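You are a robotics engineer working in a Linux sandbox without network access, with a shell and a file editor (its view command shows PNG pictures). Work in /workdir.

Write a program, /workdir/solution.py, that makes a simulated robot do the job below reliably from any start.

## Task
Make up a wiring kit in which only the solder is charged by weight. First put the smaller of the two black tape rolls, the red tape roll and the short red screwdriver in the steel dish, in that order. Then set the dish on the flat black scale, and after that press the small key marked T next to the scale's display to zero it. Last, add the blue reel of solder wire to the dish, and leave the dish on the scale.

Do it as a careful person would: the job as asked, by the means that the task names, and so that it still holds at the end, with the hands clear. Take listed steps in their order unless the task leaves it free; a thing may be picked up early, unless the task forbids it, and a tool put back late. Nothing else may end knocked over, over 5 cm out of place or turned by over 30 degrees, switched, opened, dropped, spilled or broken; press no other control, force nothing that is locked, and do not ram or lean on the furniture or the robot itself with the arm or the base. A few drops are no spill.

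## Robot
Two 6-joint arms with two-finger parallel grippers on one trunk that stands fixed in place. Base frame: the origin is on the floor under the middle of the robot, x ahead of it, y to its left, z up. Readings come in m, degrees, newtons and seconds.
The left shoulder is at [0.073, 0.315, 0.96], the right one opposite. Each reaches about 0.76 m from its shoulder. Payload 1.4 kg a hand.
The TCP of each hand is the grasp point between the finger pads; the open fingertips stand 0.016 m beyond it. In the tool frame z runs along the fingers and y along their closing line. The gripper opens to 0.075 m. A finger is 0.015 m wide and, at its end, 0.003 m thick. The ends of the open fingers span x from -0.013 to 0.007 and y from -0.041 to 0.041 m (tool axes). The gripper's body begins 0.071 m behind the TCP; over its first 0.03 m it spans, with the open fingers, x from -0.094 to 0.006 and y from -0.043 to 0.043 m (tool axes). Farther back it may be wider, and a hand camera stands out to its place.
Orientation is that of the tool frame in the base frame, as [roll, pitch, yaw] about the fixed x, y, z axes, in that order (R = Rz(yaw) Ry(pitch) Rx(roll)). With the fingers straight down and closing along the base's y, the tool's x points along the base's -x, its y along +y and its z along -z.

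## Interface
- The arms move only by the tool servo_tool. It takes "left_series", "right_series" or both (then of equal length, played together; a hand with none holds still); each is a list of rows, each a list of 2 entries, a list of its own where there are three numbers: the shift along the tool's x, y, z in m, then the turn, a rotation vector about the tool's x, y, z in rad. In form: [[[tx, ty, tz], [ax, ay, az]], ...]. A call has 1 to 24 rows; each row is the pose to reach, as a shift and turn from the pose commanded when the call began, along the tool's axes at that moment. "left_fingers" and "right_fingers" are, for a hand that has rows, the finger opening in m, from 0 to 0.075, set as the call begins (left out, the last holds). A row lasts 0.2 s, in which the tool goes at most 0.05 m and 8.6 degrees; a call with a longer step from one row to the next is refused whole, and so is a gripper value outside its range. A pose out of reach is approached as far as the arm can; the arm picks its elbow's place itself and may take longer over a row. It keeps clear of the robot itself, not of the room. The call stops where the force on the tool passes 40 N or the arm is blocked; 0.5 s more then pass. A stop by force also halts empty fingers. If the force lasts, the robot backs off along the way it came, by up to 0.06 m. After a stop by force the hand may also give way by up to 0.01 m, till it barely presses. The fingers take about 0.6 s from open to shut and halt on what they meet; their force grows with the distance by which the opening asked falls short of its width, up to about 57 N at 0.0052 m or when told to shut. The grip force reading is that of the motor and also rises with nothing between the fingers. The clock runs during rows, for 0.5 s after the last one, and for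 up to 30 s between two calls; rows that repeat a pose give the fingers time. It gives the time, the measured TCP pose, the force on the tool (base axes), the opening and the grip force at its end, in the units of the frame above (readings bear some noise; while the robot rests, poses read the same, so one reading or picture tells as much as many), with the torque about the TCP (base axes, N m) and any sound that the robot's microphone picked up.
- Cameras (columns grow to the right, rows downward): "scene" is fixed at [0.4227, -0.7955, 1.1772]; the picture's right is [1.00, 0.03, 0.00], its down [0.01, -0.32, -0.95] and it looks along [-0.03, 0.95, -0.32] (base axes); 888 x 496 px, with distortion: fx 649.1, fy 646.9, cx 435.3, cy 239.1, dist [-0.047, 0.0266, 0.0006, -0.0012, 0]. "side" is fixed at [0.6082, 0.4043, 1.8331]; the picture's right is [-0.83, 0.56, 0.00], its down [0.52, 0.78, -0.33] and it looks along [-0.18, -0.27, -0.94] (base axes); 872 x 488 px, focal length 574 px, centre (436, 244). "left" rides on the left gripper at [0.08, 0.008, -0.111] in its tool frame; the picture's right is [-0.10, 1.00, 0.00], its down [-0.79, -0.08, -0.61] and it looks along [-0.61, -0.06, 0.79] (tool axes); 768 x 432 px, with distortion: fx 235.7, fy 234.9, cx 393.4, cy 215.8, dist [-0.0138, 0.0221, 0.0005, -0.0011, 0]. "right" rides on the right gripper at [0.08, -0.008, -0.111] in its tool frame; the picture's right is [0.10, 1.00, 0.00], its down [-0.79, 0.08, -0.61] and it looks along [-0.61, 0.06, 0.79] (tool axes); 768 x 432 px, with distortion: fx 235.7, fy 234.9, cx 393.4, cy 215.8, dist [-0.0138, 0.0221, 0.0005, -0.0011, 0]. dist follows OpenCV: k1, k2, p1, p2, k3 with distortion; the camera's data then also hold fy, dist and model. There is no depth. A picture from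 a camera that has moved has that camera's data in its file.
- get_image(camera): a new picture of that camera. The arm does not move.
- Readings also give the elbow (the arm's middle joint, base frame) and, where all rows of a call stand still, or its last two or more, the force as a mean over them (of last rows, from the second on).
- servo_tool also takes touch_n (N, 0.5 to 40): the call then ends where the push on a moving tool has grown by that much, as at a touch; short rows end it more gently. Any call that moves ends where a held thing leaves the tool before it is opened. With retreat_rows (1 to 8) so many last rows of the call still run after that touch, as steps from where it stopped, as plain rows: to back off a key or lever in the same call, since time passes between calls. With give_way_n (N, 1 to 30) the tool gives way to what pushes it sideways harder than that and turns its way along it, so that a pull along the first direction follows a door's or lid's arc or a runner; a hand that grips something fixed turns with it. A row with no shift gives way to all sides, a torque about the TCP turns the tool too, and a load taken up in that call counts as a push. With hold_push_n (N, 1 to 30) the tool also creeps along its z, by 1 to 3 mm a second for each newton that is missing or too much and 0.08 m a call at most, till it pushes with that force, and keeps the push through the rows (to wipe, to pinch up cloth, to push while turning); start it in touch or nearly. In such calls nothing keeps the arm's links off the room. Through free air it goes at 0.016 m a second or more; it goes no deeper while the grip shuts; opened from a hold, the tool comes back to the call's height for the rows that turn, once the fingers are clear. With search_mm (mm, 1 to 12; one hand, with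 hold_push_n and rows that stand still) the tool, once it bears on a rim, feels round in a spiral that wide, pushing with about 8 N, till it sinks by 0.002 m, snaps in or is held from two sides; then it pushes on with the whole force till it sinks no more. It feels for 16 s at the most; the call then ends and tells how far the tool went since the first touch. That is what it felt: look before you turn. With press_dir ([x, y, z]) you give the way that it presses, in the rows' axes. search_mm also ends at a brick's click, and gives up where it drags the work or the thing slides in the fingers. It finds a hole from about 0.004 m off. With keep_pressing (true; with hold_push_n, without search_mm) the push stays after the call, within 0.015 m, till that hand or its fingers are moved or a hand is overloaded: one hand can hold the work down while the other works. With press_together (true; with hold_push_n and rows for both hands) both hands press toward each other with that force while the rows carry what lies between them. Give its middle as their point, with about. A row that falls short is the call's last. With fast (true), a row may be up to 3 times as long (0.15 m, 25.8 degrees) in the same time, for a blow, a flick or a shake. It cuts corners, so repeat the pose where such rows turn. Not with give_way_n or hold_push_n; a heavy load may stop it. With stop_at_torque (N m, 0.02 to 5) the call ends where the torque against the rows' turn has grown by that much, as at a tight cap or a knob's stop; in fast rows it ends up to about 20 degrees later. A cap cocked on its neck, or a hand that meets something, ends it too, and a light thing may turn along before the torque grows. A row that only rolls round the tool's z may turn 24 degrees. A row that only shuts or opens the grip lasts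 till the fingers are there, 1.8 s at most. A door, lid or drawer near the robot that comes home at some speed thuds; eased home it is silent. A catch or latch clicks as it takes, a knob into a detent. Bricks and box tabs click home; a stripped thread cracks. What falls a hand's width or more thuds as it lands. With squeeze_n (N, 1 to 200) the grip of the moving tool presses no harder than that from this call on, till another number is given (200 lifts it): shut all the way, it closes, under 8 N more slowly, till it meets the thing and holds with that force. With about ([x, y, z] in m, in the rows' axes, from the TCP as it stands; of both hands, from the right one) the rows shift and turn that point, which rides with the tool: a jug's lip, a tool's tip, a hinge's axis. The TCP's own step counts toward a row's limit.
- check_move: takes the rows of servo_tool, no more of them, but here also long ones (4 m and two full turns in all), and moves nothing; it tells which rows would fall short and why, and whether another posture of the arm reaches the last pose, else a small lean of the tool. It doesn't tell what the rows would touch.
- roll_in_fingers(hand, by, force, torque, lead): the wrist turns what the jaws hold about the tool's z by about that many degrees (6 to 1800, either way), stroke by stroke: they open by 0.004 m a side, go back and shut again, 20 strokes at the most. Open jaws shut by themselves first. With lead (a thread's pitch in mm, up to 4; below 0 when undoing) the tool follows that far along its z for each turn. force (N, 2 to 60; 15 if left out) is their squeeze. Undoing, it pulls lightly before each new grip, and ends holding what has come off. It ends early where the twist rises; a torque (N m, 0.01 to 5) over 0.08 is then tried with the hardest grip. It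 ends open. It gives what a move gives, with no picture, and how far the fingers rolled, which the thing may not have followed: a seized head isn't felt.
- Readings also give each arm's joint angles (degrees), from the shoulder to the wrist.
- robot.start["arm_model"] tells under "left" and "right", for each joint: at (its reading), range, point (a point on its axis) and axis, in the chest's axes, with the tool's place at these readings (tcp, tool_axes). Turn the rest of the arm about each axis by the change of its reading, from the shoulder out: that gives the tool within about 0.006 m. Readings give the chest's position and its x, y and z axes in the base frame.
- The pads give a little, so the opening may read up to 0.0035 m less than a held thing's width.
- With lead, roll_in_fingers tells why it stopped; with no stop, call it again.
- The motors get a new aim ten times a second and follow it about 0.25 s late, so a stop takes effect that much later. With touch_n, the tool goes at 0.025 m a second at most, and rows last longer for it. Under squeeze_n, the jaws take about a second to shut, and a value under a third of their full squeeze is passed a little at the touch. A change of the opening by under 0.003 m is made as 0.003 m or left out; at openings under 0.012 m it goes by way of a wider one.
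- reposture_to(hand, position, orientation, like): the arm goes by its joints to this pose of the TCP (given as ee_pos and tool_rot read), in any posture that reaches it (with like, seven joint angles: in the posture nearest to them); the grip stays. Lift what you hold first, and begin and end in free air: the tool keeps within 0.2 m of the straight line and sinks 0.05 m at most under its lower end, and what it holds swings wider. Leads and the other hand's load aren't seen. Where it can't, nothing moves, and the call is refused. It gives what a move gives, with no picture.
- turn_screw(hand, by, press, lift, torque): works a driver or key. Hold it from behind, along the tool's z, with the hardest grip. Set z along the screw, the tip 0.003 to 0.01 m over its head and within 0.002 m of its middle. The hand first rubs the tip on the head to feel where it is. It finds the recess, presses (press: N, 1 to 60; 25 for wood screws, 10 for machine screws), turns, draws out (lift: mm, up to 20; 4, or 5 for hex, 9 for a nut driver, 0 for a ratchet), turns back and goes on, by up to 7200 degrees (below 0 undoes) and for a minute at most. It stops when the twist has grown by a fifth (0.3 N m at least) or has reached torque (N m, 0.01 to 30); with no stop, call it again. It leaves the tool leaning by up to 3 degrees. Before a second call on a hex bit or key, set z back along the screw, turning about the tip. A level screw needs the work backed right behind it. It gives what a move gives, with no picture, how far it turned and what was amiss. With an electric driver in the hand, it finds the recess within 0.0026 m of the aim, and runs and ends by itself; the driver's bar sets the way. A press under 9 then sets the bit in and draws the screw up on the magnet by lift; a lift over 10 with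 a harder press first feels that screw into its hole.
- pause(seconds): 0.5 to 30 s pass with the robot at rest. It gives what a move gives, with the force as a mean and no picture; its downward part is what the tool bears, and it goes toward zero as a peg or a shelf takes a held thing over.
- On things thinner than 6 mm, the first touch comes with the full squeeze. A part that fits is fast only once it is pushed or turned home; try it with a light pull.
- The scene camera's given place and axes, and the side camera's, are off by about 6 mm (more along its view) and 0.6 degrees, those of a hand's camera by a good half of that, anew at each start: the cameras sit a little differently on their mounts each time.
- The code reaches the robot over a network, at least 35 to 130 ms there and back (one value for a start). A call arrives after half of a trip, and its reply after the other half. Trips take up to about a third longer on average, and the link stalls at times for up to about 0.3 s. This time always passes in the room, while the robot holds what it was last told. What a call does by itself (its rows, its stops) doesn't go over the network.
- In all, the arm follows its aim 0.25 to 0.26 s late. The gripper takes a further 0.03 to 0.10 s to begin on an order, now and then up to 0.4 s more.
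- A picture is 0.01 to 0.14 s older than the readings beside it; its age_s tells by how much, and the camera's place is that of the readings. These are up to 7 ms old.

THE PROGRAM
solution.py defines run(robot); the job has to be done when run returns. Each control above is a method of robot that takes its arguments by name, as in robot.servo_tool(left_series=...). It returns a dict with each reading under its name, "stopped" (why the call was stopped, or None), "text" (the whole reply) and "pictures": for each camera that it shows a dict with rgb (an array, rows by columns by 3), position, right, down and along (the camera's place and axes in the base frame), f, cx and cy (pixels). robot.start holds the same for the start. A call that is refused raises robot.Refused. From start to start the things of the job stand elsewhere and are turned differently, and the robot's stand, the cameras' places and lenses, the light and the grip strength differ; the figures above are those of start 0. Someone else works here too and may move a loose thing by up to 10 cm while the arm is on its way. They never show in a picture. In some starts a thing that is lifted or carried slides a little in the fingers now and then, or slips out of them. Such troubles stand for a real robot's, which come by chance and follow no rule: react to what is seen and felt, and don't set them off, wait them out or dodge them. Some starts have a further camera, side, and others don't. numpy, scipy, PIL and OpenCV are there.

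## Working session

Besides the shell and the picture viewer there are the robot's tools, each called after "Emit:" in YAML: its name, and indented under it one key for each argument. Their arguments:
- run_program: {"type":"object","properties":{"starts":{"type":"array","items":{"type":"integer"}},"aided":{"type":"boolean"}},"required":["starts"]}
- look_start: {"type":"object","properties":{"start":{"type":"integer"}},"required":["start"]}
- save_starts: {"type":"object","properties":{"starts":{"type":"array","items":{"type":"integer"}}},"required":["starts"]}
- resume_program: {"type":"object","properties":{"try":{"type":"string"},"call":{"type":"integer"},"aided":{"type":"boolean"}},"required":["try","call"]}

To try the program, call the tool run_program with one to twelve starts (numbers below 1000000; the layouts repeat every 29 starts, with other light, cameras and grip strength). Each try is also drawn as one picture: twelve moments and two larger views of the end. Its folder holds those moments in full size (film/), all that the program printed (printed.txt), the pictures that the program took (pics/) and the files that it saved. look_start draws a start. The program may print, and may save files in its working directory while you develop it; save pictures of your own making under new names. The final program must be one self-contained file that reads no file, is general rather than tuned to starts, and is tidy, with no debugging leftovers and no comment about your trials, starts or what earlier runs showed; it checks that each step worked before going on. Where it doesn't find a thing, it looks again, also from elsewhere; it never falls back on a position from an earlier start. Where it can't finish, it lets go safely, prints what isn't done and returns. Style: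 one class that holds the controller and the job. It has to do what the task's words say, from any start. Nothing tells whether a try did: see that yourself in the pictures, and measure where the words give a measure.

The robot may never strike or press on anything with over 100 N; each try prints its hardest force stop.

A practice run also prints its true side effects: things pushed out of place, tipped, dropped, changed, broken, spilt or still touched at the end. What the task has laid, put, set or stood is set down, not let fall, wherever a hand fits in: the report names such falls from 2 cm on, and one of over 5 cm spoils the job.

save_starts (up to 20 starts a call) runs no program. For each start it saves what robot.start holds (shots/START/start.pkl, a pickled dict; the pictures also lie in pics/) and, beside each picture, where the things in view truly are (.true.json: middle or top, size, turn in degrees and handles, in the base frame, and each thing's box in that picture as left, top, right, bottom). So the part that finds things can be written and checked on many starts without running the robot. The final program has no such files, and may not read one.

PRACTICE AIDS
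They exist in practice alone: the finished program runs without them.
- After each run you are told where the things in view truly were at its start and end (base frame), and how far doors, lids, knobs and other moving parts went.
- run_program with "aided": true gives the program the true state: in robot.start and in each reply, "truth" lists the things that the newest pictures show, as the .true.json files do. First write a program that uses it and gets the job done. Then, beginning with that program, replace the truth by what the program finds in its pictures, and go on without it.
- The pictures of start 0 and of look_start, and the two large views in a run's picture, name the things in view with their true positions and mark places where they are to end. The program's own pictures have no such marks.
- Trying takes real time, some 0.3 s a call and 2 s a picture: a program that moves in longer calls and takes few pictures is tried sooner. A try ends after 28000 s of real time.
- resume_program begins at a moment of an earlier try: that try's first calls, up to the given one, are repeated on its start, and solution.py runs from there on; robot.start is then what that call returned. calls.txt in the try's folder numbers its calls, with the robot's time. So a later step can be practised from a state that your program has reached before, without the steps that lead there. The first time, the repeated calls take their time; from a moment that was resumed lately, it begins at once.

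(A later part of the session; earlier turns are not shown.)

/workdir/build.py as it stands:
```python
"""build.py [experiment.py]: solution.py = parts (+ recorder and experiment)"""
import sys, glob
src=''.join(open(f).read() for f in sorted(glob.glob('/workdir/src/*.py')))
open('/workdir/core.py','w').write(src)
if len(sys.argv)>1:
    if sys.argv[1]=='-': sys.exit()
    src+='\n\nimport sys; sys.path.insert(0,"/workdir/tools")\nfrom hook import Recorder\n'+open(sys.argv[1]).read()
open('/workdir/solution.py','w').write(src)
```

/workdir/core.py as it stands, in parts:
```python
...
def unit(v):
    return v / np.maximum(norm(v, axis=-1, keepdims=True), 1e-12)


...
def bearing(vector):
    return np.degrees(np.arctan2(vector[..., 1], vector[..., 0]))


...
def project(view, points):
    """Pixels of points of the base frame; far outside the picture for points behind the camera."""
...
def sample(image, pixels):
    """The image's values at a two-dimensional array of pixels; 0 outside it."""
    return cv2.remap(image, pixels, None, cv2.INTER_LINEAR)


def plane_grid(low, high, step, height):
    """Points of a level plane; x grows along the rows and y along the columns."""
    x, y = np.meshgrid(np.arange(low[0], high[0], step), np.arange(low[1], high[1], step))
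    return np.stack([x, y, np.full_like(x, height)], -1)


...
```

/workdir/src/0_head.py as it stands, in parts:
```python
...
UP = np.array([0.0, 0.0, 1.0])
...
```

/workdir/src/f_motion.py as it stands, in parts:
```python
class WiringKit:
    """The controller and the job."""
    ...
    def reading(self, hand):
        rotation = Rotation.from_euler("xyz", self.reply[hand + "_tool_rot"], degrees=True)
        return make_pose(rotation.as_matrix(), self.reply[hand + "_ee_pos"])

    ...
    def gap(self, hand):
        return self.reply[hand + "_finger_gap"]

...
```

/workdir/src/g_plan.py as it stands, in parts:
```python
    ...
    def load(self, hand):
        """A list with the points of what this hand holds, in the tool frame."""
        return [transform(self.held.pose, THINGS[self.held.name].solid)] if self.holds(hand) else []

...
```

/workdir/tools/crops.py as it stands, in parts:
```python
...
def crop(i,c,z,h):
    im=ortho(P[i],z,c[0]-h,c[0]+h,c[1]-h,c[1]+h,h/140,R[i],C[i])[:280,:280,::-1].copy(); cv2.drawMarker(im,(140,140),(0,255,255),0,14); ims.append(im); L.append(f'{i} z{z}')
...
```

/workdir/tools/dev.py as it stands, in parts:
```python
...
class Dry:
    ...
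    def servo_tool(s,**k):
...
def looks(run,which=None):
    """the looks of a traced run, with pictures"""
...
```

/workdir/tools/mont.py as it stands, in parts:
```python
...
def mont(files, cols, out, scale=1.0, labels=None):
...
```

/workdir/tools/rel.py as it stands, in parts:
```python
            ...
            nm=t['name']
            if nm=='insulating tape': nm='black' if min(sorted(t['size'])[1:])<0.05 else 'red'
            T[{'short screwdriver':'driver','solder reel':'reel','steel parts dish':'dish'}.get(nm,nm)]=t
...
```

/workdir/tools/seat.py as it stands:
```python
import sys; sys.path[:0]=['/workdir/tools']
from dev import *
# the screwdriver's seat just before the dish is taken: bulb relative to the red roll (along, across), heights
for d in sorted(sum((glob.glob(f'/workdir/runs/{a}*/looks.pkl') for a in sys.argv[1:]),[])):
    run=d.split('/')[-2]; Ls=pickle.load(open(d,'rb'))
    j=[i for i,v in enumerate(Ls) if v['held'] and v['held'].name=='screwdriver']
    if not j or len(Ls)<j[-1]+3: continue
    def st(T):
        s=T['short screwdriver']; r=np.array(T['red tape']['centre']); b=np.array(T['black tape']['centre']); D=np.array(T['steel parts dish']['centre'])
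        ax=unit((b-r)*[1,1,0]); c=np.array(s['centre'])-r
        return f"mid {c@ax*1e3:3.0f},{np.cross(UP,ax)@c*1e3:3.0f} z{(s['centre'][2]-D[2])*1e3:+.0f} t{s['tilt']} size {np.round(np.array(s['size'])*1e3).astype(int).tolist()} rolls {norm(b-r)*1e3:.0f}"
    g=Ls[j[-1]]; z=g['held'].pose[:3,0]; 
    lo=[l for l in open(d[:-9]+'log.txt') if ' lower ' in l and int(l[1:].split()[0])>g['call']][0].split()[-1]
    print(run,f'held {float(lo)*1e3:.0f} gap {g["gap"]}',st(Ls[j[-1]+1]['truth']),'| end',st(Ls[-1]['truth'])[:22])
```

```bash
cd /workdir; python3 tools/sum.py 026; python3 tools/seat.py 026; python3 tools/rel.py 026_start88 026_start89 026_start104
```

```text
026_start75 L17 calls 238 t 436 dish off 28 z799 t0 | black r37 z+2 t0 red r28 z+1 t0 driver r18 z+20 t92 reel r40 z+16 t0 | lid off 353 | screwdriver bit off 13 MOVED {'screwdriver bit': [114, 115, 116, 117, 118, 119, 120, 121, 122, 123, 124, 125, 126, 127, 128, 129, 130, 131, 132]}
026_start88 L1 calls 286 t 522 dish off 16 z799 t0 | black r39 z+2 t0 red r26 z+1 t0 driver r24 z+3 t84 reel r50 z+40 t17 | lid off 352 | screwdriver bit off 13 MOVED {'screwdriver bit': [125, 126, 126, 127, 127, 129, 130, 131, 132, 133, 134, 135, 136, 137, 138, 139, 140, 141, 142, 143, 144, 145, 146], 'black': [175]}
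     [258] the reel meets something on its way down
026_start89 L2 calls 213 t 394 dish off 17 z799 t0 | black r38 z+2 t0 red r27 z+1 t0 driver r18 z+20 t91 reel r37 z+25 t25 | lid off 353 | screwdriver bit off 26 MOVED {'screwdriver bit': [106, 107, 109, 110, 111, 112, 113, 119], 'black': [145]}
026_start91 L4 calls 239 t 449 dish off 29 z799 t0 | black r34 z+2 t0 red r30 z+1 t0 driver r20 z+20 t92 reel r38 z+16 t0 | lid off 352 MOVED {'black': [154]}
026_start92 L5 calls 234 t 428 dish off 29 z799 t0 | black r30 z+2 t0 red r33 z+1 t0 driver r10 z+23 t96 reel r40 z+16 t0 | lid off 353 | screwdriver bit off 19 MOVED {'screwdriver bit': [104, 105, 106, 107, 108, 109, 110, 111, 112, 113, 114, 115, 116, 117, 118, 119, 120, 121, 122], 'black': [150], 'dish': [150]}
026_start104 L17 calls 310 t 548 dish off 17 z799 t0 | black r38 z+2 t0 red r21 z+1 t0 driver r3 z+19 t87 reel r41 z+27 t31 | soldering iron off 11 | lid off 353 | screwdriver bit off 26 MOVED {'screwdriver bit': [139, 140, 141, 142, 143, 144, 145, 147, 148, 149, 150, 151, 152, 153, 154, 155, 156, 157], 'black': [223]}
     [97] the fingers do not hold the red tape as they should
026_start104 held 2 gap 0.0256 mid  25,  3 z+18 t86 size [27, 27, 94] rolls 62 | end mid  23, -5 z+19 t87 s
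026_start75 held 3 gap 0.0237 mid  29,  1 z+20 t90 size [27, 27, 94] rolls 57 | end mid  27,  1 z+20 t92 s
026_start88 held 4 gap 0.024 mid  34,-12 z+21 t84 size [27, 27, 94] rolls 55 | end mid  38,-32 z+3 t84 si
026_start89 held 1 gap 0.0246 mid  29,  2 z+20 t90 size [27, 27, 94] rolls 58 | end mid  27,  3 z+20 t91 s
026_start91 held 3 gap 0.0252 mid  28,  4 z+20 t90 size [27, 27, 94] rolls 56 | end mid  27,  4 z+20 t92 s
026_start92 held 3 gap 0.0243 mid  28,  2 z+20 t91 size [27, 27, 94] rolls 52 | end mid  30, -6 z+23 t96 s
026_start88
    #71 n2 g0.0438 t2 z0.783 black[0, -1, -10]
    #114 n2 g0.0549 t2 z0.783 red[0, 0, -9]
    #173 n1 g0.0123 t2 z0.783 driver[10, -7, -1]
    #174 n1 g0.009 t2 z0.783 driver[19, -15, -19]
    #175 n1 g0.0039 t5 z0.785 black[8, -6, 0]
    #275 n2 g0.0507 t8 z0.805 driver[-16, 5, 1]
026_start89
    #64 n2 g0.0442 t2 z0.783 black[0, 2, -11]
    #91 n2 g0.055 t2 z0.783 red[0, 1, -10]
026_start104
    #67 n2 g0.0446 t2 z0.783 black[0, -1, -9]
    #125 n2 g0.0554 t2 z0.783 red[2, -1, -10]
    #223 n1 g0.0025 t5 z0.785 black[22, -19, -3] red[13, 7, 1] driver[20, -9, -1]
```

View /workdir/runs/026_start88/film.png

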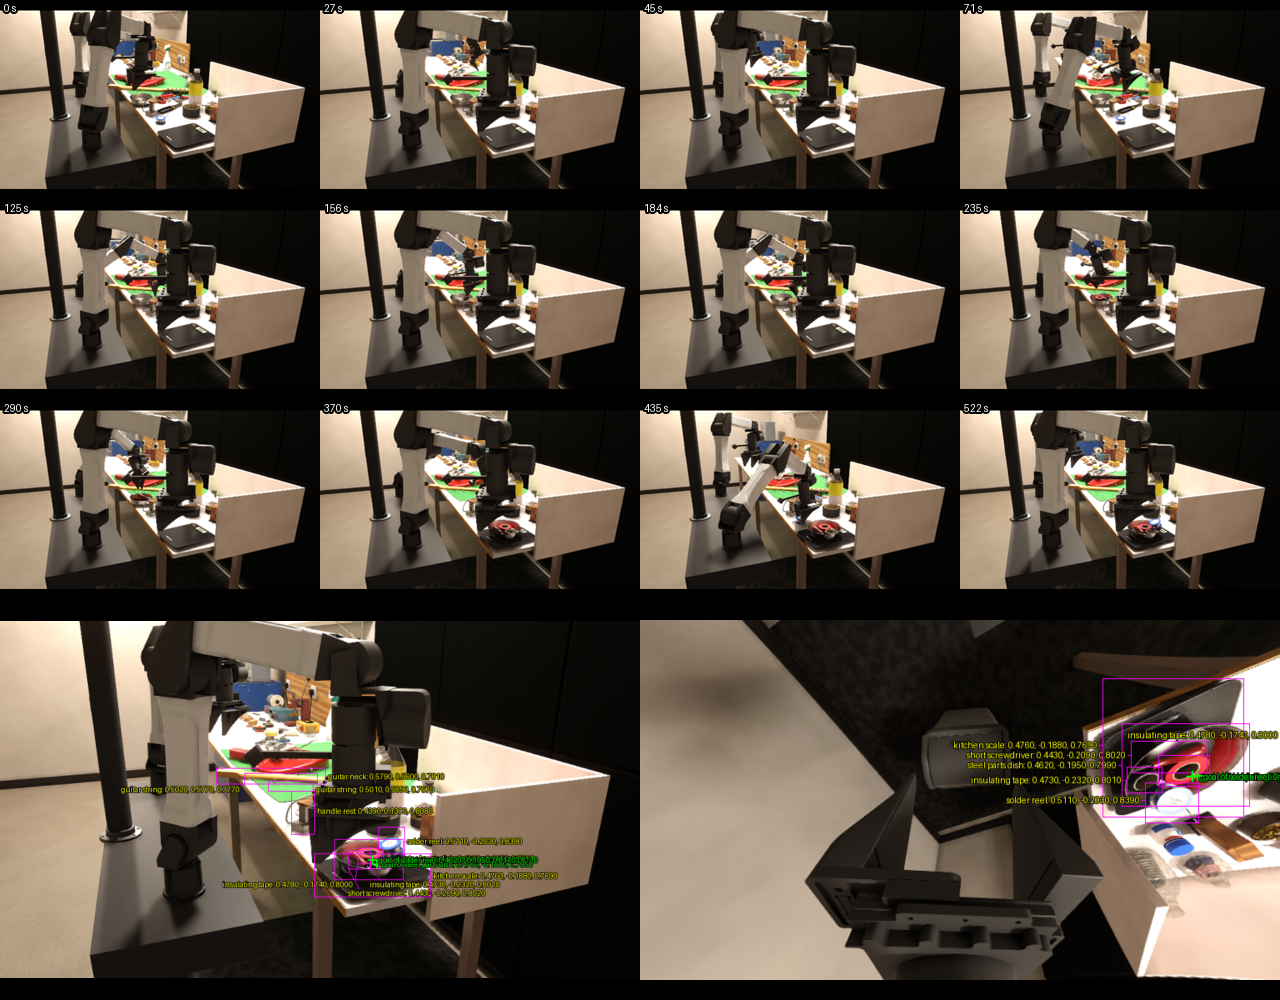

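```bash
cd /workdir && ls runs/026_start88/film | tail -5; awk '/put_in_dish screwdriver/,0' runs/026_start88/log.txt | grep -v 'travel\|fingers\|>find\|find left\|find right' | cut -c1-170 | sed 's/ \+/ /g' | head -120; cat tools/lk.py
```

```text
07_235s.png
08_290s.png
09_370s.png
10_435s.png
11_522s.png
[123 485s] >put_in_dish screwdriver
[123 485s] >pick screwdriver 
[123 485s] >approach screwdriver 
[123 485s] plan_grasp screwdriver -> left (0.6864,0.3044,0.7850 h4 lean39 tilt9) 0.0470 
[127 493s] settle left (0.6858,0.3140,0.8300 h4 lean39 tilt9) 0.0030 -> [-0.9 -1.1 -0.2] n=1 lag=[ 0.2 -3.8 -6.7] F=[-10.8, -1.1, 0.6]
[128 494s] look left -> #8 s12 q3=46 res=[-1.7 1.7 1.3 -0.1 -0. 0.1]
[128 494s] refine screwdriver [0.6886,0.3043,0.7738 y9 t0,0] 0.46 shift [-1.1 1.2 0. ]
[128 494s] confirm screwdriver -> True 
[130 496s] settle left (0.6852,0.3112,0.8130 h4 lean39 tilt9) 0.0020 0.0200 -> [-1. 0.7 -0.6] n=2 lag=[ -2.2 -2.9 -10.2] F=[1.4, 0.8, 2.4]
[135 500s] settle left (0.6855,0.3078,0.7970 h4 lean39 tilt9) 0.0020 0.0200 -> [0.6 0.7 1.2] n=5 lag=[ 3.5 -0.7 11.6] F=[-0.7, 0.3, -3.1]
[142 508s] settle left (0.6856,0.3053,0.7850 h4 lean39 tilt9) -> [-2.6 -0.2 -1.7] n=7 lag=[-12.5 -2.3 -18.8] F=[-2.7, -0.3, 2.1]
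[142 508s] lower left (0.6856,0.3053,0.7850 h4 lean39 tilt9) 0.0200 -> 0.0017 
[146 517s] >approach dish 
[146 517s] plan_release <(6, 4, 4)> -> left (0.4079,0.3630,0.8183 h-54 lean39 tilt9) 0.0360 
[148 530s] settle left (0.4079,0.3630,0.8633 h-54 lean39 tilt9) 0.0030 -> [ 1.6 -1.7 -0.9] n=0 lag=[ 2.1 -2. 0.1] F=[-2.8, -0.9, 0.7]
[149 531s] look left -> #9 s1 q3=104 res=[ 0.8 -0.5 1.7 -0.1 -0.1 -0. ]
[149 531s] refine dish [0.4172,0.3240,0.8029 y-0 t0,-2] 0.66 shift [ 1.3 -5.3 0. ]
[149 531s] confirm dish -> True 
[149 531s] >set_down left (0.4089,0.3593,0.8183 h-54 lean39 tilt9) 0.0360 0.0240
[151 534s] settle left (0.4089,0.3593,0.8443 h-54 lean39 tilt9) 0.0020 0.0120 -> [1.3 0.7 2. ] n=2 lag=[ 0.6 -2.8 0.2] F=[-0.1, 1.1, 0.1]
[153 537s] settle left (0.4089,0.3593,0.8283 h-54 lean39 tilt9) 0.0020 0.0120 -> [ 0.4 0.1 -0.4] n=2 lag=[ 0. -2.8 -2.8] F=[-0.5, 0.3, 0.8]
[155 543s] settle left (0.4089,0.3593,0.8163 h-54 lean39 tilt9) -> [-0.4 2.1 -4.4] n=2 lag=[ 0.7 1.6 -12.4] F=[-2.0, -0.5, 7.4]
[155 543s] lower left (0.4089,0.3593,0.8163 h-54 lean39 tilt9) 0.0120 -> 0.0044 
[159 553s] >inspect_dish left
[161 560s] look left -> #10 s21 q3=119 res=[-0.4 -0.6 0.1 -0.1 -0. 0.1]
[161 560s] search dish [0.4161,0.3297,0.8029 y0 t0,0] 0.74 views 1
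[163 565s] look left -> #11 s15 q3=101 res=[-0.2 -1.2 0.7 -0.1 -0. -0.1]
[163 566s] search dish [0.4158,0.3296,0.8029 y0 t0,0] 0.72 views 2
[163 566s] refine black tape [0.4547,0.3190,0.7936 y-50 t-0,0] 0.72 shift [ 0.9 -0. 0. ]
[163 566s] refine red tape [0.4127,0.3546,0.7919 y170 t0,0] 0.52 shift [ 0.1 -0.6 0. ]
[163 566s] refine screwdriver [0.4033,0.3552,0.8067 y-54 t0,-0] 0.51 shift [-4. -4.6 0. ]
[163 566s] >move_dish 
[163 566s] >pick dish 
[163 566s] >approach dish 
[163 566s] plan_pinch -> left (0.3486,0.3237,0.7931 h89 lean32 tilt17) 0.0300 
[167 580s] settle left (0.3322,0.3239,0.8381 h89 lean32 tilt17) 0.0030 -> [ 1.5 1.7 -1.3] n=0 lag=[ 1.4 1.8 -1.4] F=[-0.9, 0.8, -0.2]
[168 581s] look left -> #12 s0 q3=147 res=[0. 0. 0. 0. 0. 0.]
[168 581s] refine dish [0.4126,0.3267,0.8029 y-0 t0,-2] 0.52 shift [-3.2 -2.9 0. ]
[168 581s] confirm dish -> True 
[170 583s] settle left (0.3362,0.3218,0.8211 h89 lean32 tilt17) 0.0020 0.0200 -> [0.4 0.3 0.8] n=2 lag=[-0.8 1. -2.2] F=[0.6, 0.7, 1.4]
[171 584s] settle left (0.3420,0.3217,0.8051 h89 lean32 tilt17) 0.0020 0.0200 -> [ 0.3 -0.5 0.2] n=1 lag=[-0.5 0.5 -2. ] F=[-2.1, -0.8, 2.0]
[172 586s] settle left (0.3463,0.3217,0.7931 h89 lean32 tilt17) -> [0.7 0.6 0.3] n=1 lag=[ 0.2 1.1 -1.7] F=[-0.5, -0.1, 2.1]
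[172 586s] lower left (0.3463,0.3217,0.7931 h89 lean32 tilt17) 0.0200 -> -0.0003 
[176 599s] >approach scale 
[176 599s] plan_release <(6, 36, 4, 4)> scale -> left (0.4061,-0.1378,0.8098 h39 lean32 tilt17) 0.0159 
[181 627s] settle left (0.4061,-0.1378,0.8548 h39 lean32 tilt17) 0.0030 -> [-0.9 0.3 -1.2] n=2 lag=[ 12.4 -12.5 19.2] F=[1.5, -5.2, -2.0]
[182 629s] look left -> #13 s8 q3=58 res=[-2.2 0.3 -0.4 0.1 0.1 0. ]
[182 629s] refine ? [0.5515,-0.1727,0.7774 y98 t0,0] 0.40 shift [-3.5 -1.4 0. ]
[182 629s] confirm scale -> True 
[182 629s] >set_down left (0.4061,-0.1378,0.8098 h39 lean32 tilt17) 0.0300 0.0500
[189 639s] settle left (0.4061,-0.1378,0.8358 h39 lean32 tilt17) 0.0020 0.0200 -> [ 0.8 -1.7 3.5] n=7 lag=[ 17. -15.5 42.2] F=[4.5, -8.3, -5.4]
[193 646s] settle left (0.4061,-0.1378,0.8198 h39 lean32 tilt17) 0.0020 0.0200 -> [ 0.1 0.3 -0.8] n=4 lag=[ 14.2 -13.4 24. ] F=[-0.7, 1.4, -2.5]
[196 651s] settle left (0.4061,-0.1378,0.8078 h39 lean32 tilt17) -> [-0.7 2. -3.8] n=3 lag=[10.6 -8. 10. ] F=[-5.1, 7.9, 0.4]
[196 651s] lower left (0.4061,-0.1378,0.8078 h39 lean32 tilt17) 0.0200 -> 0.0038 
[200 658s] >inspect_dish left
[202 663s] look left -> #14 s20 q3=55 res=[-1.4 -0.1 -0. 0.1 0. -0.2]
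[202 663s] search dish [0.4575,-0.1882,0.8204 y0 t0,0] 0.77 views 1
[205 672s] look left -> #15 s3 q3=58 res=[-0.1 2. 0.3 0.1 0. -0.1]
[205 672s] search dish [0.4577,-0.1884,0.8204 y0 t0,0] 0.77 views 2
[205 672s] refine black tape [0.4672,-0.2233,0.8111 y-100 t0,0] 0.90 shift [-7.4 1.7 0. ]
[205 672s] refine red tape [0.4727,-0.1672,0.8095 y120 t0,0] 0.86 shift [-2.2 2.8 0. ]
[205 673s] refine screwdriver [0.4652,-0.1634,0.8243 y-115 t0,-0] 0.32 shift [-4.1 -1. 0. ]
[205 673s] search screwdriver [0.4245,-0.1782,0.8053 y-72 t0,0] 0.57 views 2
[205 673s] >zero_scale 
[205 673s] >approach scale 
[205 673s] plan_press -> right (0.5454,-0.1164,0.7963 h105 lean0 tilt8) 0 
[211 692s] settle right (0.5393,-0.1180,0.8413 h105 lean0 tilt8) 0.0030 -> [-0.6 -1.2 0. ] n=1 lag=[ 2.1 -2.1 -3.1] F=[-6.5, -3.6, -1.6]
[212 693s] look right -> #16 s1 q3=57 res=[-2. -0.3 -1. -0. 0.2 0. ]
[212 693s] refine scale [0.5566,-0.1718,0.7774 y98 t0,0] 0.90 shift [ 1.7 -0.5 0. ]
[212 693s] confirm scale -> True 
[213 694s] settle right (0.5428,-0.1177,0.8283 h105 lean0 tilt8) 0.0020 0.0200 -> [1.5 1.4 0.8] n=1 lag=[ 3.6 -0.7 -2.3] F=[-7.2, -3.4, -0.7]
[214 695s] settle right (0.5449,-0.1171,0.8123 h105 lean0 tilt8) 0.0020 0.0200 -> [-1.4 -1. -1.9] n=1 lag=[ 2.2 -1.8 -4.3] F=[-1.0, 0.2, 0.7]
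[221 701s] settle right (0.5466,-0.1167,0.8003 h105 lean0 tilt8) -> [-1.4 -0.8 -0.7] n=7 lag=[-2. -2.1 -7.4] F=[-3.3, -1.0, 2.7]
[221 701s] lower right (0.5466,-0.1167,0.8003 h105 lean0 tilt8) 0.0200 -> 0.0007 
[224 704s] settle right (0.5466,-0.1167,0.7883 h105 lean0 tilt8) -> [-0.6 -0.3 -5.5] n=3 lag=[ -4.2 -3.2 -24.9] F=[-4.2, -0.5, 6.8]
[228 715s] look right -> #17 s8 q3=66 res=[-2.9 0.3 -0.5 -0. 0.2 0.1]
[228 715s] refine scale [0.5549,-0.1714,0.7774 y96 t0,0] 0.83 shift [-1.3 0.2 0. ]
[228 715s] >put_in_dish reel
[228 715s] >pick reel 
[228 715s] >approach reel 
[228 715s] plan_grasp reel -> right (0.4202,0.0115,0.7810 h0 lean8 tilt-0) 0.0720 
[232 721s] settle right (0.4202,0.0115,0.8260 h0 lean8 tilt-0) 0.0030 -> [-0.1 -0.9 -0.5] n=1 lag=[ 0.5 -2.1 -4.6] F=[-2.2, -1.7, 1.6]
[233 723s] look right -> #18 s10 q3=59 res=[-1.9 0. -1.9 -0. 0.1 0. ]
[233 723s] refine reel [0.4217,0.0108,0.7883 y6 t0,0] 0.77 shift [-1.6 -0.7 0. ]
[233 723s] confirm reel -> True 
[237 726s] settle right (0.4190,0.0110,0.8090 h0 lean8 tilt-0) 0.0020 0.0200 -> [ 0.5 -0.1 1.5] n=4 lag=[1.5 2.1 1.8] F=[-4.0, -3.9, -1.5]
[243 730s] settle right (0.4190,0.0110,0.7930 h0 lean8 tilt-0) 0.0020 0.0200 -> [1.6 1.9 1.9] n=6 lag=[1.7 2.5 7.8] F=[-0.9, -1.3, -1.9]
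[248 734s] settle right (0.4190,0.0110,0.7810 h0 lean8 tilt-0) -> [-0.5 0.3 1.3] n=5 lag=[-1.8 -0.2 -1.6] F=[-0.9, -0.5, 1.3]
[248 734s] lower right (0.4190,0.0110,0.7810 h0 lean8 tilt-0) 0.0200 -> -0.0013 
[252 740s] >approach dish 
[252 740s] plan_release <(36, 4, 4)> -> right (0.5053,-0.2063,0.8122 h44 lean8 tilt0) 0.0627 
[254 747s] settle right (0.5053,-0.2063,0.8572 h44 lean8 tilt0) 0.0030 -> [1. 0.8 0.6] n=0 lag=[2.4 1.1 4. ] F=[4.0, 1.8, 1.0]
[255 748s] look right -> #19 s0 q3=65 res=[0. 0. 0. 0. 0. 0.]
[255 748s] refine dish [0.4585,-0.1908,0.8204 y-50 t-1,-1] 0.70 shift [-0.3 -2. 0. ]
[255 748s] confirm dish -> True 
[255 748s] >set_down right (0.5051,-0.2077,0.8122 h44 lean8 tilt0) 0.0627 0.0240
[257 751s] settle right (0.5051,-0.2077,0.8382 h44 lean8 tilt0) 0.0020 0.0120 -> [-0.3 -1.2 -0.1] n=2 lag=[-0.6 -2.1 -2.3] F=[2.8, 0.4, 1.0]
[258 754s] settle right (0.5051,-0.2077,0.8222 h44 lean8 tilt0) 0.0020 0.0120 -> [ -2.8 -0.9 -13.3] n=1 lag=[ -3.4 -3. -15.7] F=[-10.0, -2.0, 3.6]
[258 754s] settle right (0.5051,-0.2077,0.8102 h44 lean8 tilt0) -> [ -2.8 -0.9 -25.3] n=0 lag=[ -3.4 -3. -15.7] F=[-10.0, -2.0, 3.6]
[258 754s] lower right (0.5051,-0.2077,0.8102 h44 lean8 tilt0) 0.0120 -> 0.0253 
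[258 754s] set_down RAISED the reel meets something on its way down
[258 754s] put_in_dish RAISED the reel meets something on its way down
[258 754s] PRINT Mishap: the reel meets something on its way down
[258 754s] >recover 
[259 758s] >inspect_dish right
[261 763s] look right -> #20 s9 q3=73 res=[-1.5 0.5 -1.4 -0. 0.2 -0. ]
[261 763s] search dish [0.4558,-0.1890,0.8204 y0 t0,0] 0.72 views 1
[264 774s] look right -> #21 s1 q3=112 res=[ 0.7 0.6 0.6 0.1 -0.1 0.1]
[264 774s] search dish [0.4561,-0.1899,0.8204 y0 t0,0] 0.70 views 2
[264 774s] refine black tape [0.4664,-0.2242,0.8111 y-100 t0,0] 0.93 shift [0.7 0.5 0. ]
[264 774s] refine red tape [0.4702,-0.1681,0.8095 y120 t0,0] 0.81 shift [-0.9 0.6 0. ]
[264 774s] refine screwdriver [0.4153,-0.1833,0.8053 y-67 t0,-0] 0.67 shift [-7.7 -3.6 0. ]
[264 774s] >put_in_dish reel
[264 774s] >pick reel 
[264 774s] >approach dish 
[264 774s] plan_release <(36, 4, 4)> -> right (0.5023,-0.2055,0.8122 h34 lean8 tilt0) 0.0627 
[268 790s] settle right (0.5023,-0.2055,0.8572 h34 lean8 tilt0) 0.0030 -> [ 0.4 0.6 -0.2] n=1 lag=[ 4.3 1.6 -0.2] F=[-8.7, -2.2, -1.6]
[269 791s] look right -> #22 s0 q3=66 res=[0. 0. 0. 0. 0. 0.]
[269 791s] refine dish [0.4586,-0.1906,0.8204 y-50 t-1,-1] 0.71 shift [ 2.4 -0.7 0. ]
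[269 791s] confirm dish -> True 
import sys; sys.path[:0]=['/workdir/tools']
from dev import *
# lk.py run cols scale i j k ...
W=looks(sys.argv[1],[int(a) for a in sys.argv[4:]]); mont([drawn(v) for v in W],int(sys.argv[2]),'/workdir/view/a.png',float(sys.argv[3]),[f'#{v.n} call {v.call}' for v in W])
```

```bash
cd /workdir && cat > tools/crop.py <<'E'
import sys; sys.path[:0]=['/workdir/tools']
from dev import *
# crop.py cols run:look ... : top-down crops round the dish
ims=[];lab=[]
for a in sys.argv[2:]:
    run,ns=a.split(':')
    for v in looks(run,[int(n) for n in ns.split(',')]):
        c=v.poses['dish'][:3,3]; g=plane_grid(c[:2]-0.1,c[:2]+0.1,0.0005,c[2]-0.01)
        ims.append(sample(v.rgb,project(v,g))); lab.append(f'{run[-3:]} #{v.n}')
mont(ims,int(sys.argv[1]),'/workdir/view/a.png',1.0,lab)
E
sed -n 1,60p tools/dev.py; for r in 88 89 104; do grep -c ' look ' runs/026_start$r/log.txt; done
```

```text
import sys, time, pickle, glob, os; sys.path[:0]=['/workdir','/workdir/tools']
import core; from core import *
from hook import *; from mont import mont
np.set_printoptions(linewidth=200,suppress=True,precision=1)
def surveyed(run):
    R=Replay(run); k=WiringKit(R); V=[]
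    while len(V)<19:
        n,kw,r=R.L[R.i+1]
        if n=='get_image': V.append(k.picture(kw['camera']))
        else: k.reply=getattr(R,n)()
    for h,a in k.arms.items(): a.tips=find_fingertips([v for v in V if v.hand==h])
    return R,k,V
class Dry:
    """kinematic stand-in: checks row limits and reach"""
    class Refused(Exception): pass
    def __init__(s,start):
        s.start=start; s.r=dict(start); s.k=WiringKit(s); s.cmd={h:s.k.reading(h) for h in SIDES}; s.path=[]
    def servo_tool(s,**k):
        s.r=dict(s.r,stopped=None,text='')
        for h in SIDES:
            if h+'_series' not in k: continue
            rows=np.array(k[h+'_series']); assert 1<=len(rows)<=24
            P=s.cmd[h]@make_pose(Rotation.from_rotvec(rows[:,1]).as_matrix(),rows[:,0]); A=np.concatenate([[s.cmd[h]],P]); d=difference(A[1:],A[:-1])
            assert norm(d[:,:3],axis=1).max()<0.05 and np.degrees(norm(d[:,3:],axis=1).max())<8.6,(norm(d[:,:3],axis=1).max(),np.degrees(norm(d[:,3:],axis=1).max()))
            q,m=inverse(s.k.arms[h],P)
            if m.min()<0: print('OUT OF REACH',h,m.min(),P[m.argmin(),:3,3])
            s.cmd[h]=P[-1]; s.path+=[(h,p) for p in P]
            s.r[h+'_ee_pos']=P[-1,:3,3]; s.r[h+'_tool_rot']=Rotation.from_matrix(P[-1,:3,:3]).as_euler('xyz',degrees=True); s.r[h+'_joint angles']=np.insert(np.degrees(q[-1]),2,0)
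        return s.r
def calibrated(run,fresh=False):
    f=run+'/cal.pkl'; R,k,V=surveyed(run)
    if os.path.exists(f) and not fresh:
        poses,errs,k.landmarks=pickle.load(open(f,'rb'))
        for h in errs: k.arms[h].errors=errs[h]
        k.bench=np.percentile(k.landmarks.points[:,2],10)
        for v,p in zip(V,poses): v.pose=p; v.clear=clear_part(v,nudged(v.mount,errs[v.hand][12:]),gripper_parts(OPEN))
    else:
        k.calibrate(V); pickle.dump(([v.pose for v in V],{h:a.errors for h,a in k.arms.items()},k.landmarks),open(f,'wb'))
    return R,k,V
def later(R,k):
    """remaining looks of a run"""
    out=[]
    while R.i<R.stop:
        n,kw,r=R.L[R.i+1]
        if n=='get_image':
            v=k.look(kw['camera']); v.call=R.i; v.truth=dict(R.truth); out.append(v)
        else: k.reply=getattr(R,n)()
    return out
def bgr(v): return v.rgb[...,::-1].copy()
def up(im): return np.ascontiguousarray(np.swapaxes(im,0,1)[::-1,::-1])
TN={'black tape':'black tape','red tape':'red tape','screwdriver':'short screwdriver','reel':'solder reel','dish':'steel parts dish','scale':'kitchen scale'}
def trueplace(name,tr):
    t=tr[TN[name]]; c=np.array(t['centre']); y=t.get('yaw',0)
    if name=='scale': return np.r_[c+[0,0,0.009]-0.0857*direction(y+90.),y]
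    if name=='screwdriver': return np.r_[c-0.028*direction(y+107.)+[0,0,0.0035],y+107]
    if name=='reel': return np.r_[c+[0,0,0.005]-0.0045*direction(float(y)),0]
    return np.r_[c+[0,0,t['size'][2]/2],0]

def pl(pose): return np.r_[pose[:3,3],bearing(pose[:3,0])]
def perr(pose,tp):
25
22
37
```

```bash
cd /workdir && sed -n 60,120p tools/dev.py; python3 tools/crop.py 4 026_start88:10,11,14,24 026_start89:10,14,20,21 026_start104:22,26,35,36
```

```text
def perr(pose,tp):
    e=(pl(pose)-tp)*[1e3,1e3,1e3,1]; e[3]=wrapped(e[3]); return e
def looks(run,which=None):
    """the looks of a traced run, with pictures"""
    run=run if '/' in run else '/workdir/runs/'+run
    Ls=pickle.load(open(run+'/looks.pkl','rb')); F=sorted([f for f in glob.glob(run+'/pics/*.png') if not os.path.basename(f).startswith('000')],key=lambda f:int(os.path.basename(f).split('_')[0]))
    off=len(F)-Ls[-1]['index']; out=[]
    for i in (range(len(Ls)) if which is None else which):
        v=Record(**Ls[i]); v.rgb=cv2.imread(F[v.index-1])[...,::-1].copy(); v.n=i
        v.clear=clear_part(v,nudged(v.mount,v.errors[12:]),gripper_parts(v.gap)+v.load); add_channels(v,v.bench); out.append(v)
    return out
def drawn(v,mask=True,things=True):
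    im=bgr(v)
    if mask: cv2.drawContours(im,cv2.findContours(np.uint8(v.clear<0.5),cv2.RETR_LIST,cv2.CHAIN_APPROX_NONE)[0],-1,(255,255,0),1)
    for n,p in (v.poses.items() if things else []):
        if v.held and v.held.name==n: p=v.tool@v.held.pose
        th=THINGS[n]; pts={'scale':np.r_[box_edge(.03,.012,0,0),[KEY],SCALE_MIDDLE+box_edge(*SCALE_HALF,0,0)],'screwdriver':np.r_[handle_side(1,0),handle_side(-1,0)]}.get(n,ring(th.radius,24))
        for q in project(v,transform(p,pts)): cv2.circle(im,np.int32(q.round()),1,(255,0,255),-1)
    return im
def joint_log(run,hand):
    """call, rows, commanded joints (per row), read joints"""
    L=pickle.load(open(f'/workdir/runs/{run}/log.pkl','rb')); k=WiringKit(Record(start=L[0][2])); arm=k.arms[hand]; cmd=arm.command; out=[]
    for i,(n,kw,r) in enumerate(L):
        if n not in('servo_tool','pause'): continue
        k.reply=r
        if n=='pause': P=cmd[None]
        elif hand+'_series' not in kw: continue
        else:
            rows=np.array(kw[hand+'_series']); P=cmd@make_pose(Rotation.from_rotvec(rows[:,1]).as_matrix(),rows[:,0])
        rd=k.reading(hand); cmd=rd if r['stopped'] or 'out of reach' in r['text'] else P[-1]
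        q=np.degrees(inverse(arm,np.r_[P,[rd]])[0]); out.append(Record(call=i,c=q[:-1],q=q[-1],raw=np.degrees(k.angles(hand)),t=r['time_s'],reading=rd,command=cmd,reply=r))
    return out,arm
```

View /workdir/view/a.png

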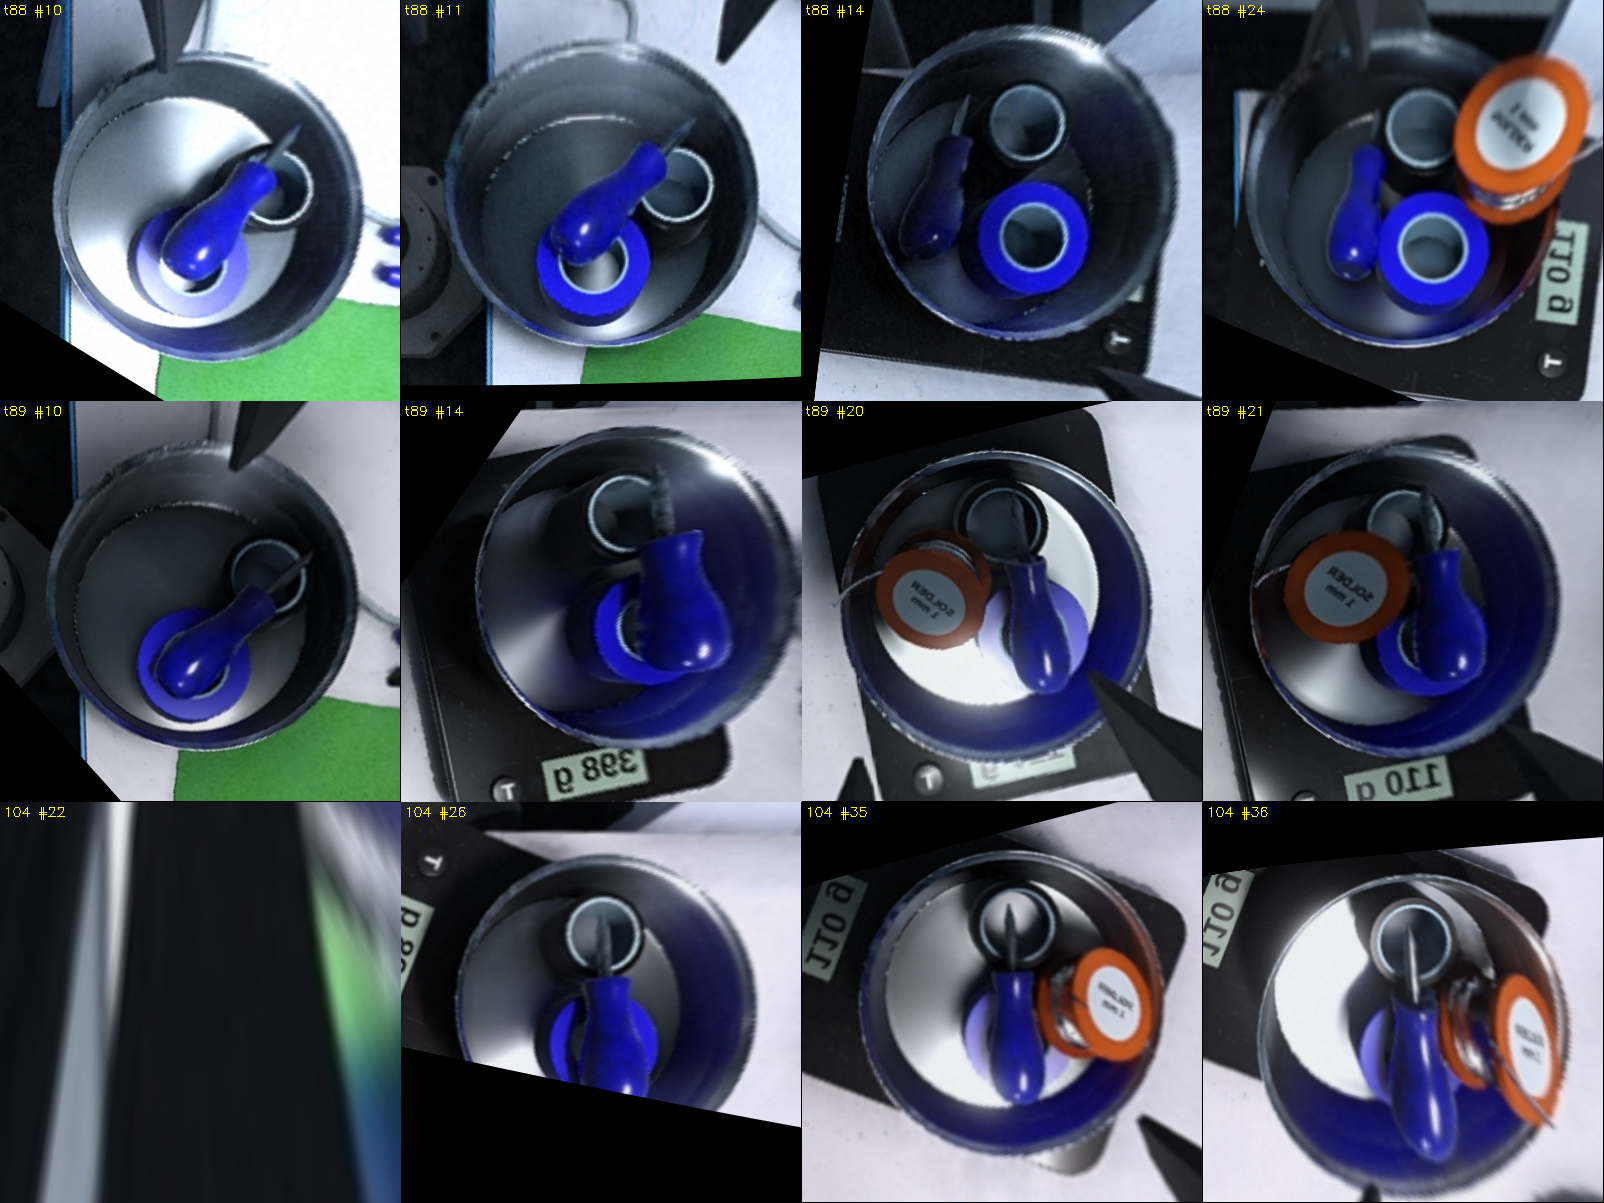

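```bash
cd /workdir && cat tools/rel.py; cat > tools/jolt.py <<'E'
import sys; sys.path[:0]=['/workdir/tools']
from dev import *
# dish pinch: what happens at each closing step
def tr(r):
    T={}
    for t in r.get('truth') or []:
        n=t['name']
        if n=='insulating tape': n='black tape' if t['size'][0]<0.05 else 'red tape'
        T[n]=t
    return T
for d in sorted(sum((glob.glob(f'/workdir/runs/{a}*/log.txt') for a in sys.argv[1:]),[])):
    run=d.split('/')[-2]; txt=open(d).read().splitlines()
    i=[j for j,l in enumerate(txt) if 'plan_pinch' in l]
    if not i: continue
    lo=[l for l in txt[i[0]:] if ' lower ' in l]
    if not lo: continue
    c=int(lo[0][1:].split()[0]); L=pickle.load(open(d[:-7]+'log.pkl','rb')); h=lo[0].split('lower ')[1].split()[0]
    k=WiringKit(Record(start=L[0][2])); k.reply=L[c][2]; P=k.reading(h); T0=tr(L[c][2])
    if 'steel parts dish' not in T0: continue
    D0=np.array(T0['steel parts dish']['centre']); out=unit((P[:3,3]-D0)*[1,1,0]); tan=np.cross(UP,out); s=f'{run} {h[0]} az{bearing(out):.0f} {lo[0].split("h")[-1].split(")")[0] if 0 else lo[0][lo[0].index(" lean"):lo[0].index(")")]}'
    for j in range(c+2,c+5):
        T=tr(L[j][2]); k.reply=L[j][2]
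        if 'steel parts dish' not in T: s+=' | -'; continue
        D=np.array(T['steel parts dish']['centre']); m=[norm((np.array(T[n]['centre'])-D-np.array(T0[n]['centre'])+D0)[:2])*1e3 if n in T and n in T0 else np.nan for n in('black tape','red tape','short screwdriver')]
        s+=f' | g{k.gap(h)*1e3:.1f} t{T["steel parts dish"]["tilt"]} d{(D-D0)@out*1e3:.0f},{(D-D0)@tan*1e3:.0f},{(D-D0)[2]*1e3:.0f} m{m[0]:.0f},{m[1]:.0f},{m[2]:.0f}'
    print(s)
E
python3 tools/jolt.py 018 019 022 023 026
```

```text
import sys,pickle,numpy as np
# rel.py run...: calls at which things moved within the dish
from scipy.spatial.transform import Rotation as Rot
for run in sys.argv[1:]:
    L=pickle.load(open(f'/workdir/runs/{run}/log.pkl','rb')); last={}; out=[]
    for i,(n,k,r) in enumerate(L):
        T={}
        for t in r.get('truth') or []:
            nm=t['name']
            if nm=='insulating tape': nm='black' if min(sorted(t['size'])[1:])<0.05 else 'red'
            T[{'short screwdriver':'driver','solder reel':'reel','steel parts dish':'dish'}.get(nm,nm)]=t
        if 'dish' not in T: continue
        D=np.array(T['dish']['centre']); R=Rot.from_euler('z',T['dish'].get('yaw',0),degrees=True).as_matrix(); ch=[]
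        for m in('black','red','driver','reel'):
            if m not in T: continue
            c=(np.array(T[m]['centre'])-D)@R*1e3
            if m in last and np.linalg.norm(last[m][:2])<60 and last[m][2]<24 and np.linalg.norm(c-last[m])>9: ch.append(f'{m}{(c-last[m]).round().astype(int).tolist()}')
            last[m]=c
        h='left' if 'left_series' in k else 'right'
        if ch: out.append(f'#{i} n{len(k.get(h+"_series",[]))} g{r.get(h+"_finger_gap")} t{T["dish"]["tilt"]} z{D[2]:.3f} '+' '.join(ch))
    print(run); [print('   ',o) for o in out[:6]]
018_start62 l az179  lean27 tilt-18 | g8.4 t2 d0,0,0 m0,0,0 | g2.7 t2 d4,-6,0 m11,3,5 | g2.7 t2 d7,-6,42 m10,4,5
018_start66 r az-172  lean32 tilt17 | g7.8 t2 d0,0,0 m0,0,0 | g4.2 t3 d2,-0,0 m0,1,1 | g4.2 t1 d4,4,30 m0,1,1
018_start68 l az-177  lean33 tilt17 | g7.3 t2 d0,0,0 m0,0,0 | g3.0 t2 d2,1,0 m1,0,1 | g2.7 t2 d5,-0,44 m0,1,0
018_start69 l az170  lean32 tilt16 | g8.5 t2 d0,0,0 m0,0,0 | g4.8 t3 d2,2,0 m1,1,3 | g4.8 t2 d6,2,43 m1,3,3
018_start71 l az168  lean32 tilt16 | g7.3 t2 d-1,-0,0 m1,1,1 | g4.7 t2 d2,0,0 m1,2,4 | g4.7 t2 d7,0,43 m1,2,4
018_start72 l az170  lean33 tilt16 | g10.1 t2 d0,0,0 m1,0,0 | g4.7 t3 d-2,-0,0 m1,1,2 | g4.7 t2 d4,-0,42 m1,1,1
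018_start73 l az-169  lean17 tilt-19 | g10.8 t2 d0,0,0 m1,1,0 | g4.5 t3 d-4,2,0 m9,2,5 | g4.5 t2 d3,0,43 m8,6,6
018_start77 l az-175  lean32 tilt17 | g8.4 t2 d0,0,0 m0,0,0 | g3.1 t4 d4,1,1 m5,4,9 | g3.1 t3 d9,0,43 m4,4,8
018_start83 l az-173  lean32 tilt17 | g8.1 t2 d0,0,0 m0,0,0 | g3.2 t4 d3,2,1 m4,10,9 | g3.0 t3 d7,1,44 m4,9,9
018_start84 l az176  lean28 tilt-18 | g9.5 t2 d-1,-0,0 m1,1,1 | g3.5 t3 d0,0,0 m1,1,2 | g3.5 t1 d4,-1,42 m1,1,3
019_start47 r az-169  lean31 tilt17 | g8.6 t2 d0,0,0 m0,0,0 | g3.1 t3 d2,-0,0 m2,0,50 | g3.1 t2 d5,3,32 m2,0,50
019_start60 l az169  lean32 tilt16 | g8.4 t2 d-1,-0,0 m1,1,1 | g4.6 t3 d1,3,0 m8,5,6 | g4.2 t2 d6,3,45 m8,5,6
019_start71 l az170  lean32 tilt16 | g7.6 t2 d0,0,0 m0,0,0 | g4.6 t2 d3,2,0 m3,2,4 | g4.0 t2 d6,4,36 m41,22,12
019_start73 l az-174  lean32 tilt16 | g8.4 t3 d-1,0,0 m2,1,1 | g3.6 t4 d-1,0,1 m2,0,2 | g3.6 t3 d5,-2,44 m2,1,2
019_start74 l az-52  lean30 tilt-16 | g8.3 t2 d0,0,0 m0,0,0 | g2.5 t5 d-3,-2,1 m10,10,5 | g2.5 t4 d-4,-3,41 m10,10,5
019_start84 l az174  lean28 tilt-18 | g8.6 t2 d0,0,0 m0,0,4 | g3.5 t2 d-1,-1,0 m1,1,4 | g3.5 t1 d5,-1,44 m1,1,4
022_start71 l az170  lean32 tilt16 | g7.6 t2 d0,0,0 m0,0,0 | g4.7 t2 d2,0,0 m1,1,0 | g4.6 t2 d7,0,43 m1,1,1
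022_start74 l az-176  lean33 tilt17 | g7.9 t2 d-2,0,0 m0,0,1 | g3.6 t4 d1,3,1 m12,7,3 | g3.6 t4 d5,3,46 m12,7,2
022_start78 l az172  lean27 tilt-17 | g8.6 t2 d0,0,0 m0,0,0 | g3.0 t3 d0,-2,0 m4,1,4 | g2.3 t2 d3,0,36 m4,1,4
022_start79 r az-168  lean33 tilt17 | g8.6 t2 d0,0,0 m0,0,0 | g4.0 t3 d1,3,0 m6,2,2 | g4.0 t1 d6,8,27 m6,1,1
022_start80 r az-167  lean32 tilt17 | g7.3 t2 d0,0,0 m1,0,0 | g4.5 t3 d1,-2,0 m2,3,2 | g4.5 t2 d2,-2,37 m2,2,3
022_start85 l az-176  lean33 tilt17 | g8.6 t2 d0,0,0 m0,0,0 | g2.3 t3 d3,1,0 m2,0,1 | g2.3 t2 d8,-1,44 m3,0,1
022_start86 l az-174  lean32 tilt17 | g8.0 t2 d0,0,0 m0,0,0 | g4.2 t5 d2,4,1 m7,6,11 | g4.2 t4 d6,3,47 m6,6,11
023_start75 r az-177  lean32 tilt16 | g8.3 t2 d1,-0,0 m0,1,40 | g3.7 t3 d-1,1,0 m3,2,43 | g3.7 t3 d12,18,10 m3,3,43
023_start76 r az-169  lean33 tilt17 | g8.7 t2 d0,0,0 m0,0,9 | g3.1 t4 d3,0,1 m3,1,12 | g2.9 t3 d6,5,33 m2,1,13
023_start80 r az-166  lean32 tilt17 | g9.0 t2 d0,0,0 m0,0,0 | g3.7 t4 d1,4,1 m12,6,9 | g3.7 t2 d5,7,31 m11,6,8
023_start81 r az-163  lean32 tilt17 | g8.7 t2 d0,0,0 m0,0,6 | g4.7 t3 d1,-1,0 m1,1,7 | g4.7 t1 d4,2,29 m1,1,7
023_start82 l az170  lean32 tilt16 | g8.8 t2 d-1,-0,0 m1,1,1 | g4.8 t2 d3,2,0 m2,1,1 | g4.8 t2 d8,3,42 m2,1,1
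023_start86 l az-176  lean32 tilt17 | g8.0 t2 d0,0,0 m0,0,38 | g3.2 t4 d2,-0,1 m4,2,53 | g3.2 t3 d6,-1,46 m4,2,53
023_start87 l az-175  lean32 tilt16 | g8.1 t2 d0,0,0 m1,0,3 | g2.5 t3 d1,-1,0 m3,2,49 | g2.5 t2 d7,-2,43 m2,2,48
026_start104 r az-171  lean32 tilt17 | g7.6 t2 d1,-0,0 m1,1,1 | g2.5 t5 d-0,6,2 m32,17,22 | g2.5 t4 d3,10,32 m32,16,21
026_start75 l az172  lean29 tilt-17 | g7.1 t2 d0,0,0 m0,0,0 | g2.5 t1 d-1,-2,1 m4,1,3 | g2.5 t1 d6,-0,46 m4,0,3
026_start88 l az-174  lean32 tilt17 | g9.0 t2 d1,-0,0 m1,0,36 | g3.9 t5 d2,3,2 m12,2,37 | g3.9 t5 d6,2,44 m12,3,40
026_start89 l az170  lean32 tilt16 | g8.0 t2 d0,0,0 m0,0,0 | g4.2 t3 d1,4,0 m7,4,3 | g4.2 t2 d6,4,44 m7,4,4
026_start91 l az168  lean32 tilt17 | g8.4 t2 d0,0,0 m0,0,0 | g4.4 t2 d4,4,0 m7,4,4 | g4.4 t2 d7,5,44 m7,4,3
026_start92 l az-126  lean29 tilt-19 | g8.0 t2 d-1,0,0 m1,1,0 | g3.2 t3 d1,-8,0 m10,13,11 | g3.2 t2 d4,-12,42 m9,13,11
```

```bash
cd /workdir && for r in 104 92 88; do awk '/plan_pinch/,0' runs/026_start$r/log.txt | grep -m1 ' lower '; done
cat > exp/e4.py <<'E'
import pickle
def tr(r):
    T={}
    for t in r.get('truth') or []:
        n=t['name']
        if n=='insulating tape': n='black tape' if t['size'][0]<0.05 else 'red tape'
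        T[n]=t
    return T
def run(robot):
    r=robot.start; h='left' if r['left_finger_gap']<0.04 else 'right'; T0=tr(r); D0=np.array(T0['steel parts dish']['centre'])
    for g in (0.0124,0.0093,0.0062,0.0031,0):
        t0=r['time_s']; r=robot.servo_tool(**{h+'_series':[[[0,0,0],[0,0,0]]],h+'_fingers':g}); T=tr(r); D=np.array(T['steel parts dish']['centre'])
        m=[round(norm((np.array(T[n]['centre'])-D-np.array(T0[n]['centre'])+D0)[:2])*1e3) for n in('black tape','red tape','short screwdriver') if n in T]
        print(g,f"{r['time_s']-t0:.1f}s gap {r[h+'_finger_gap']} F {r[h+'_gripper_force']} t{T['steel parts dish']['tilt']}",((D-D0)*1e3).round().tolist(),m,(r['stopped'] or '')[:30])
E
python3 build.py exp/e4.py
```

```text
[220 643s]   lower right (0.3453,0.2446,0.7908 h104 lean32 tilt17) 0.0200 -> -0.0010 
[147 439s]   lower left (0.3124,0.2251,0.7971 h-31 lean29 tilt-19) 0.0200 -> 0.0001 
[172 586s]   lower left (0.3463,0.3217,0.7931 h89 lean32 tilt17) 0.0200 -> -0.0003 
```

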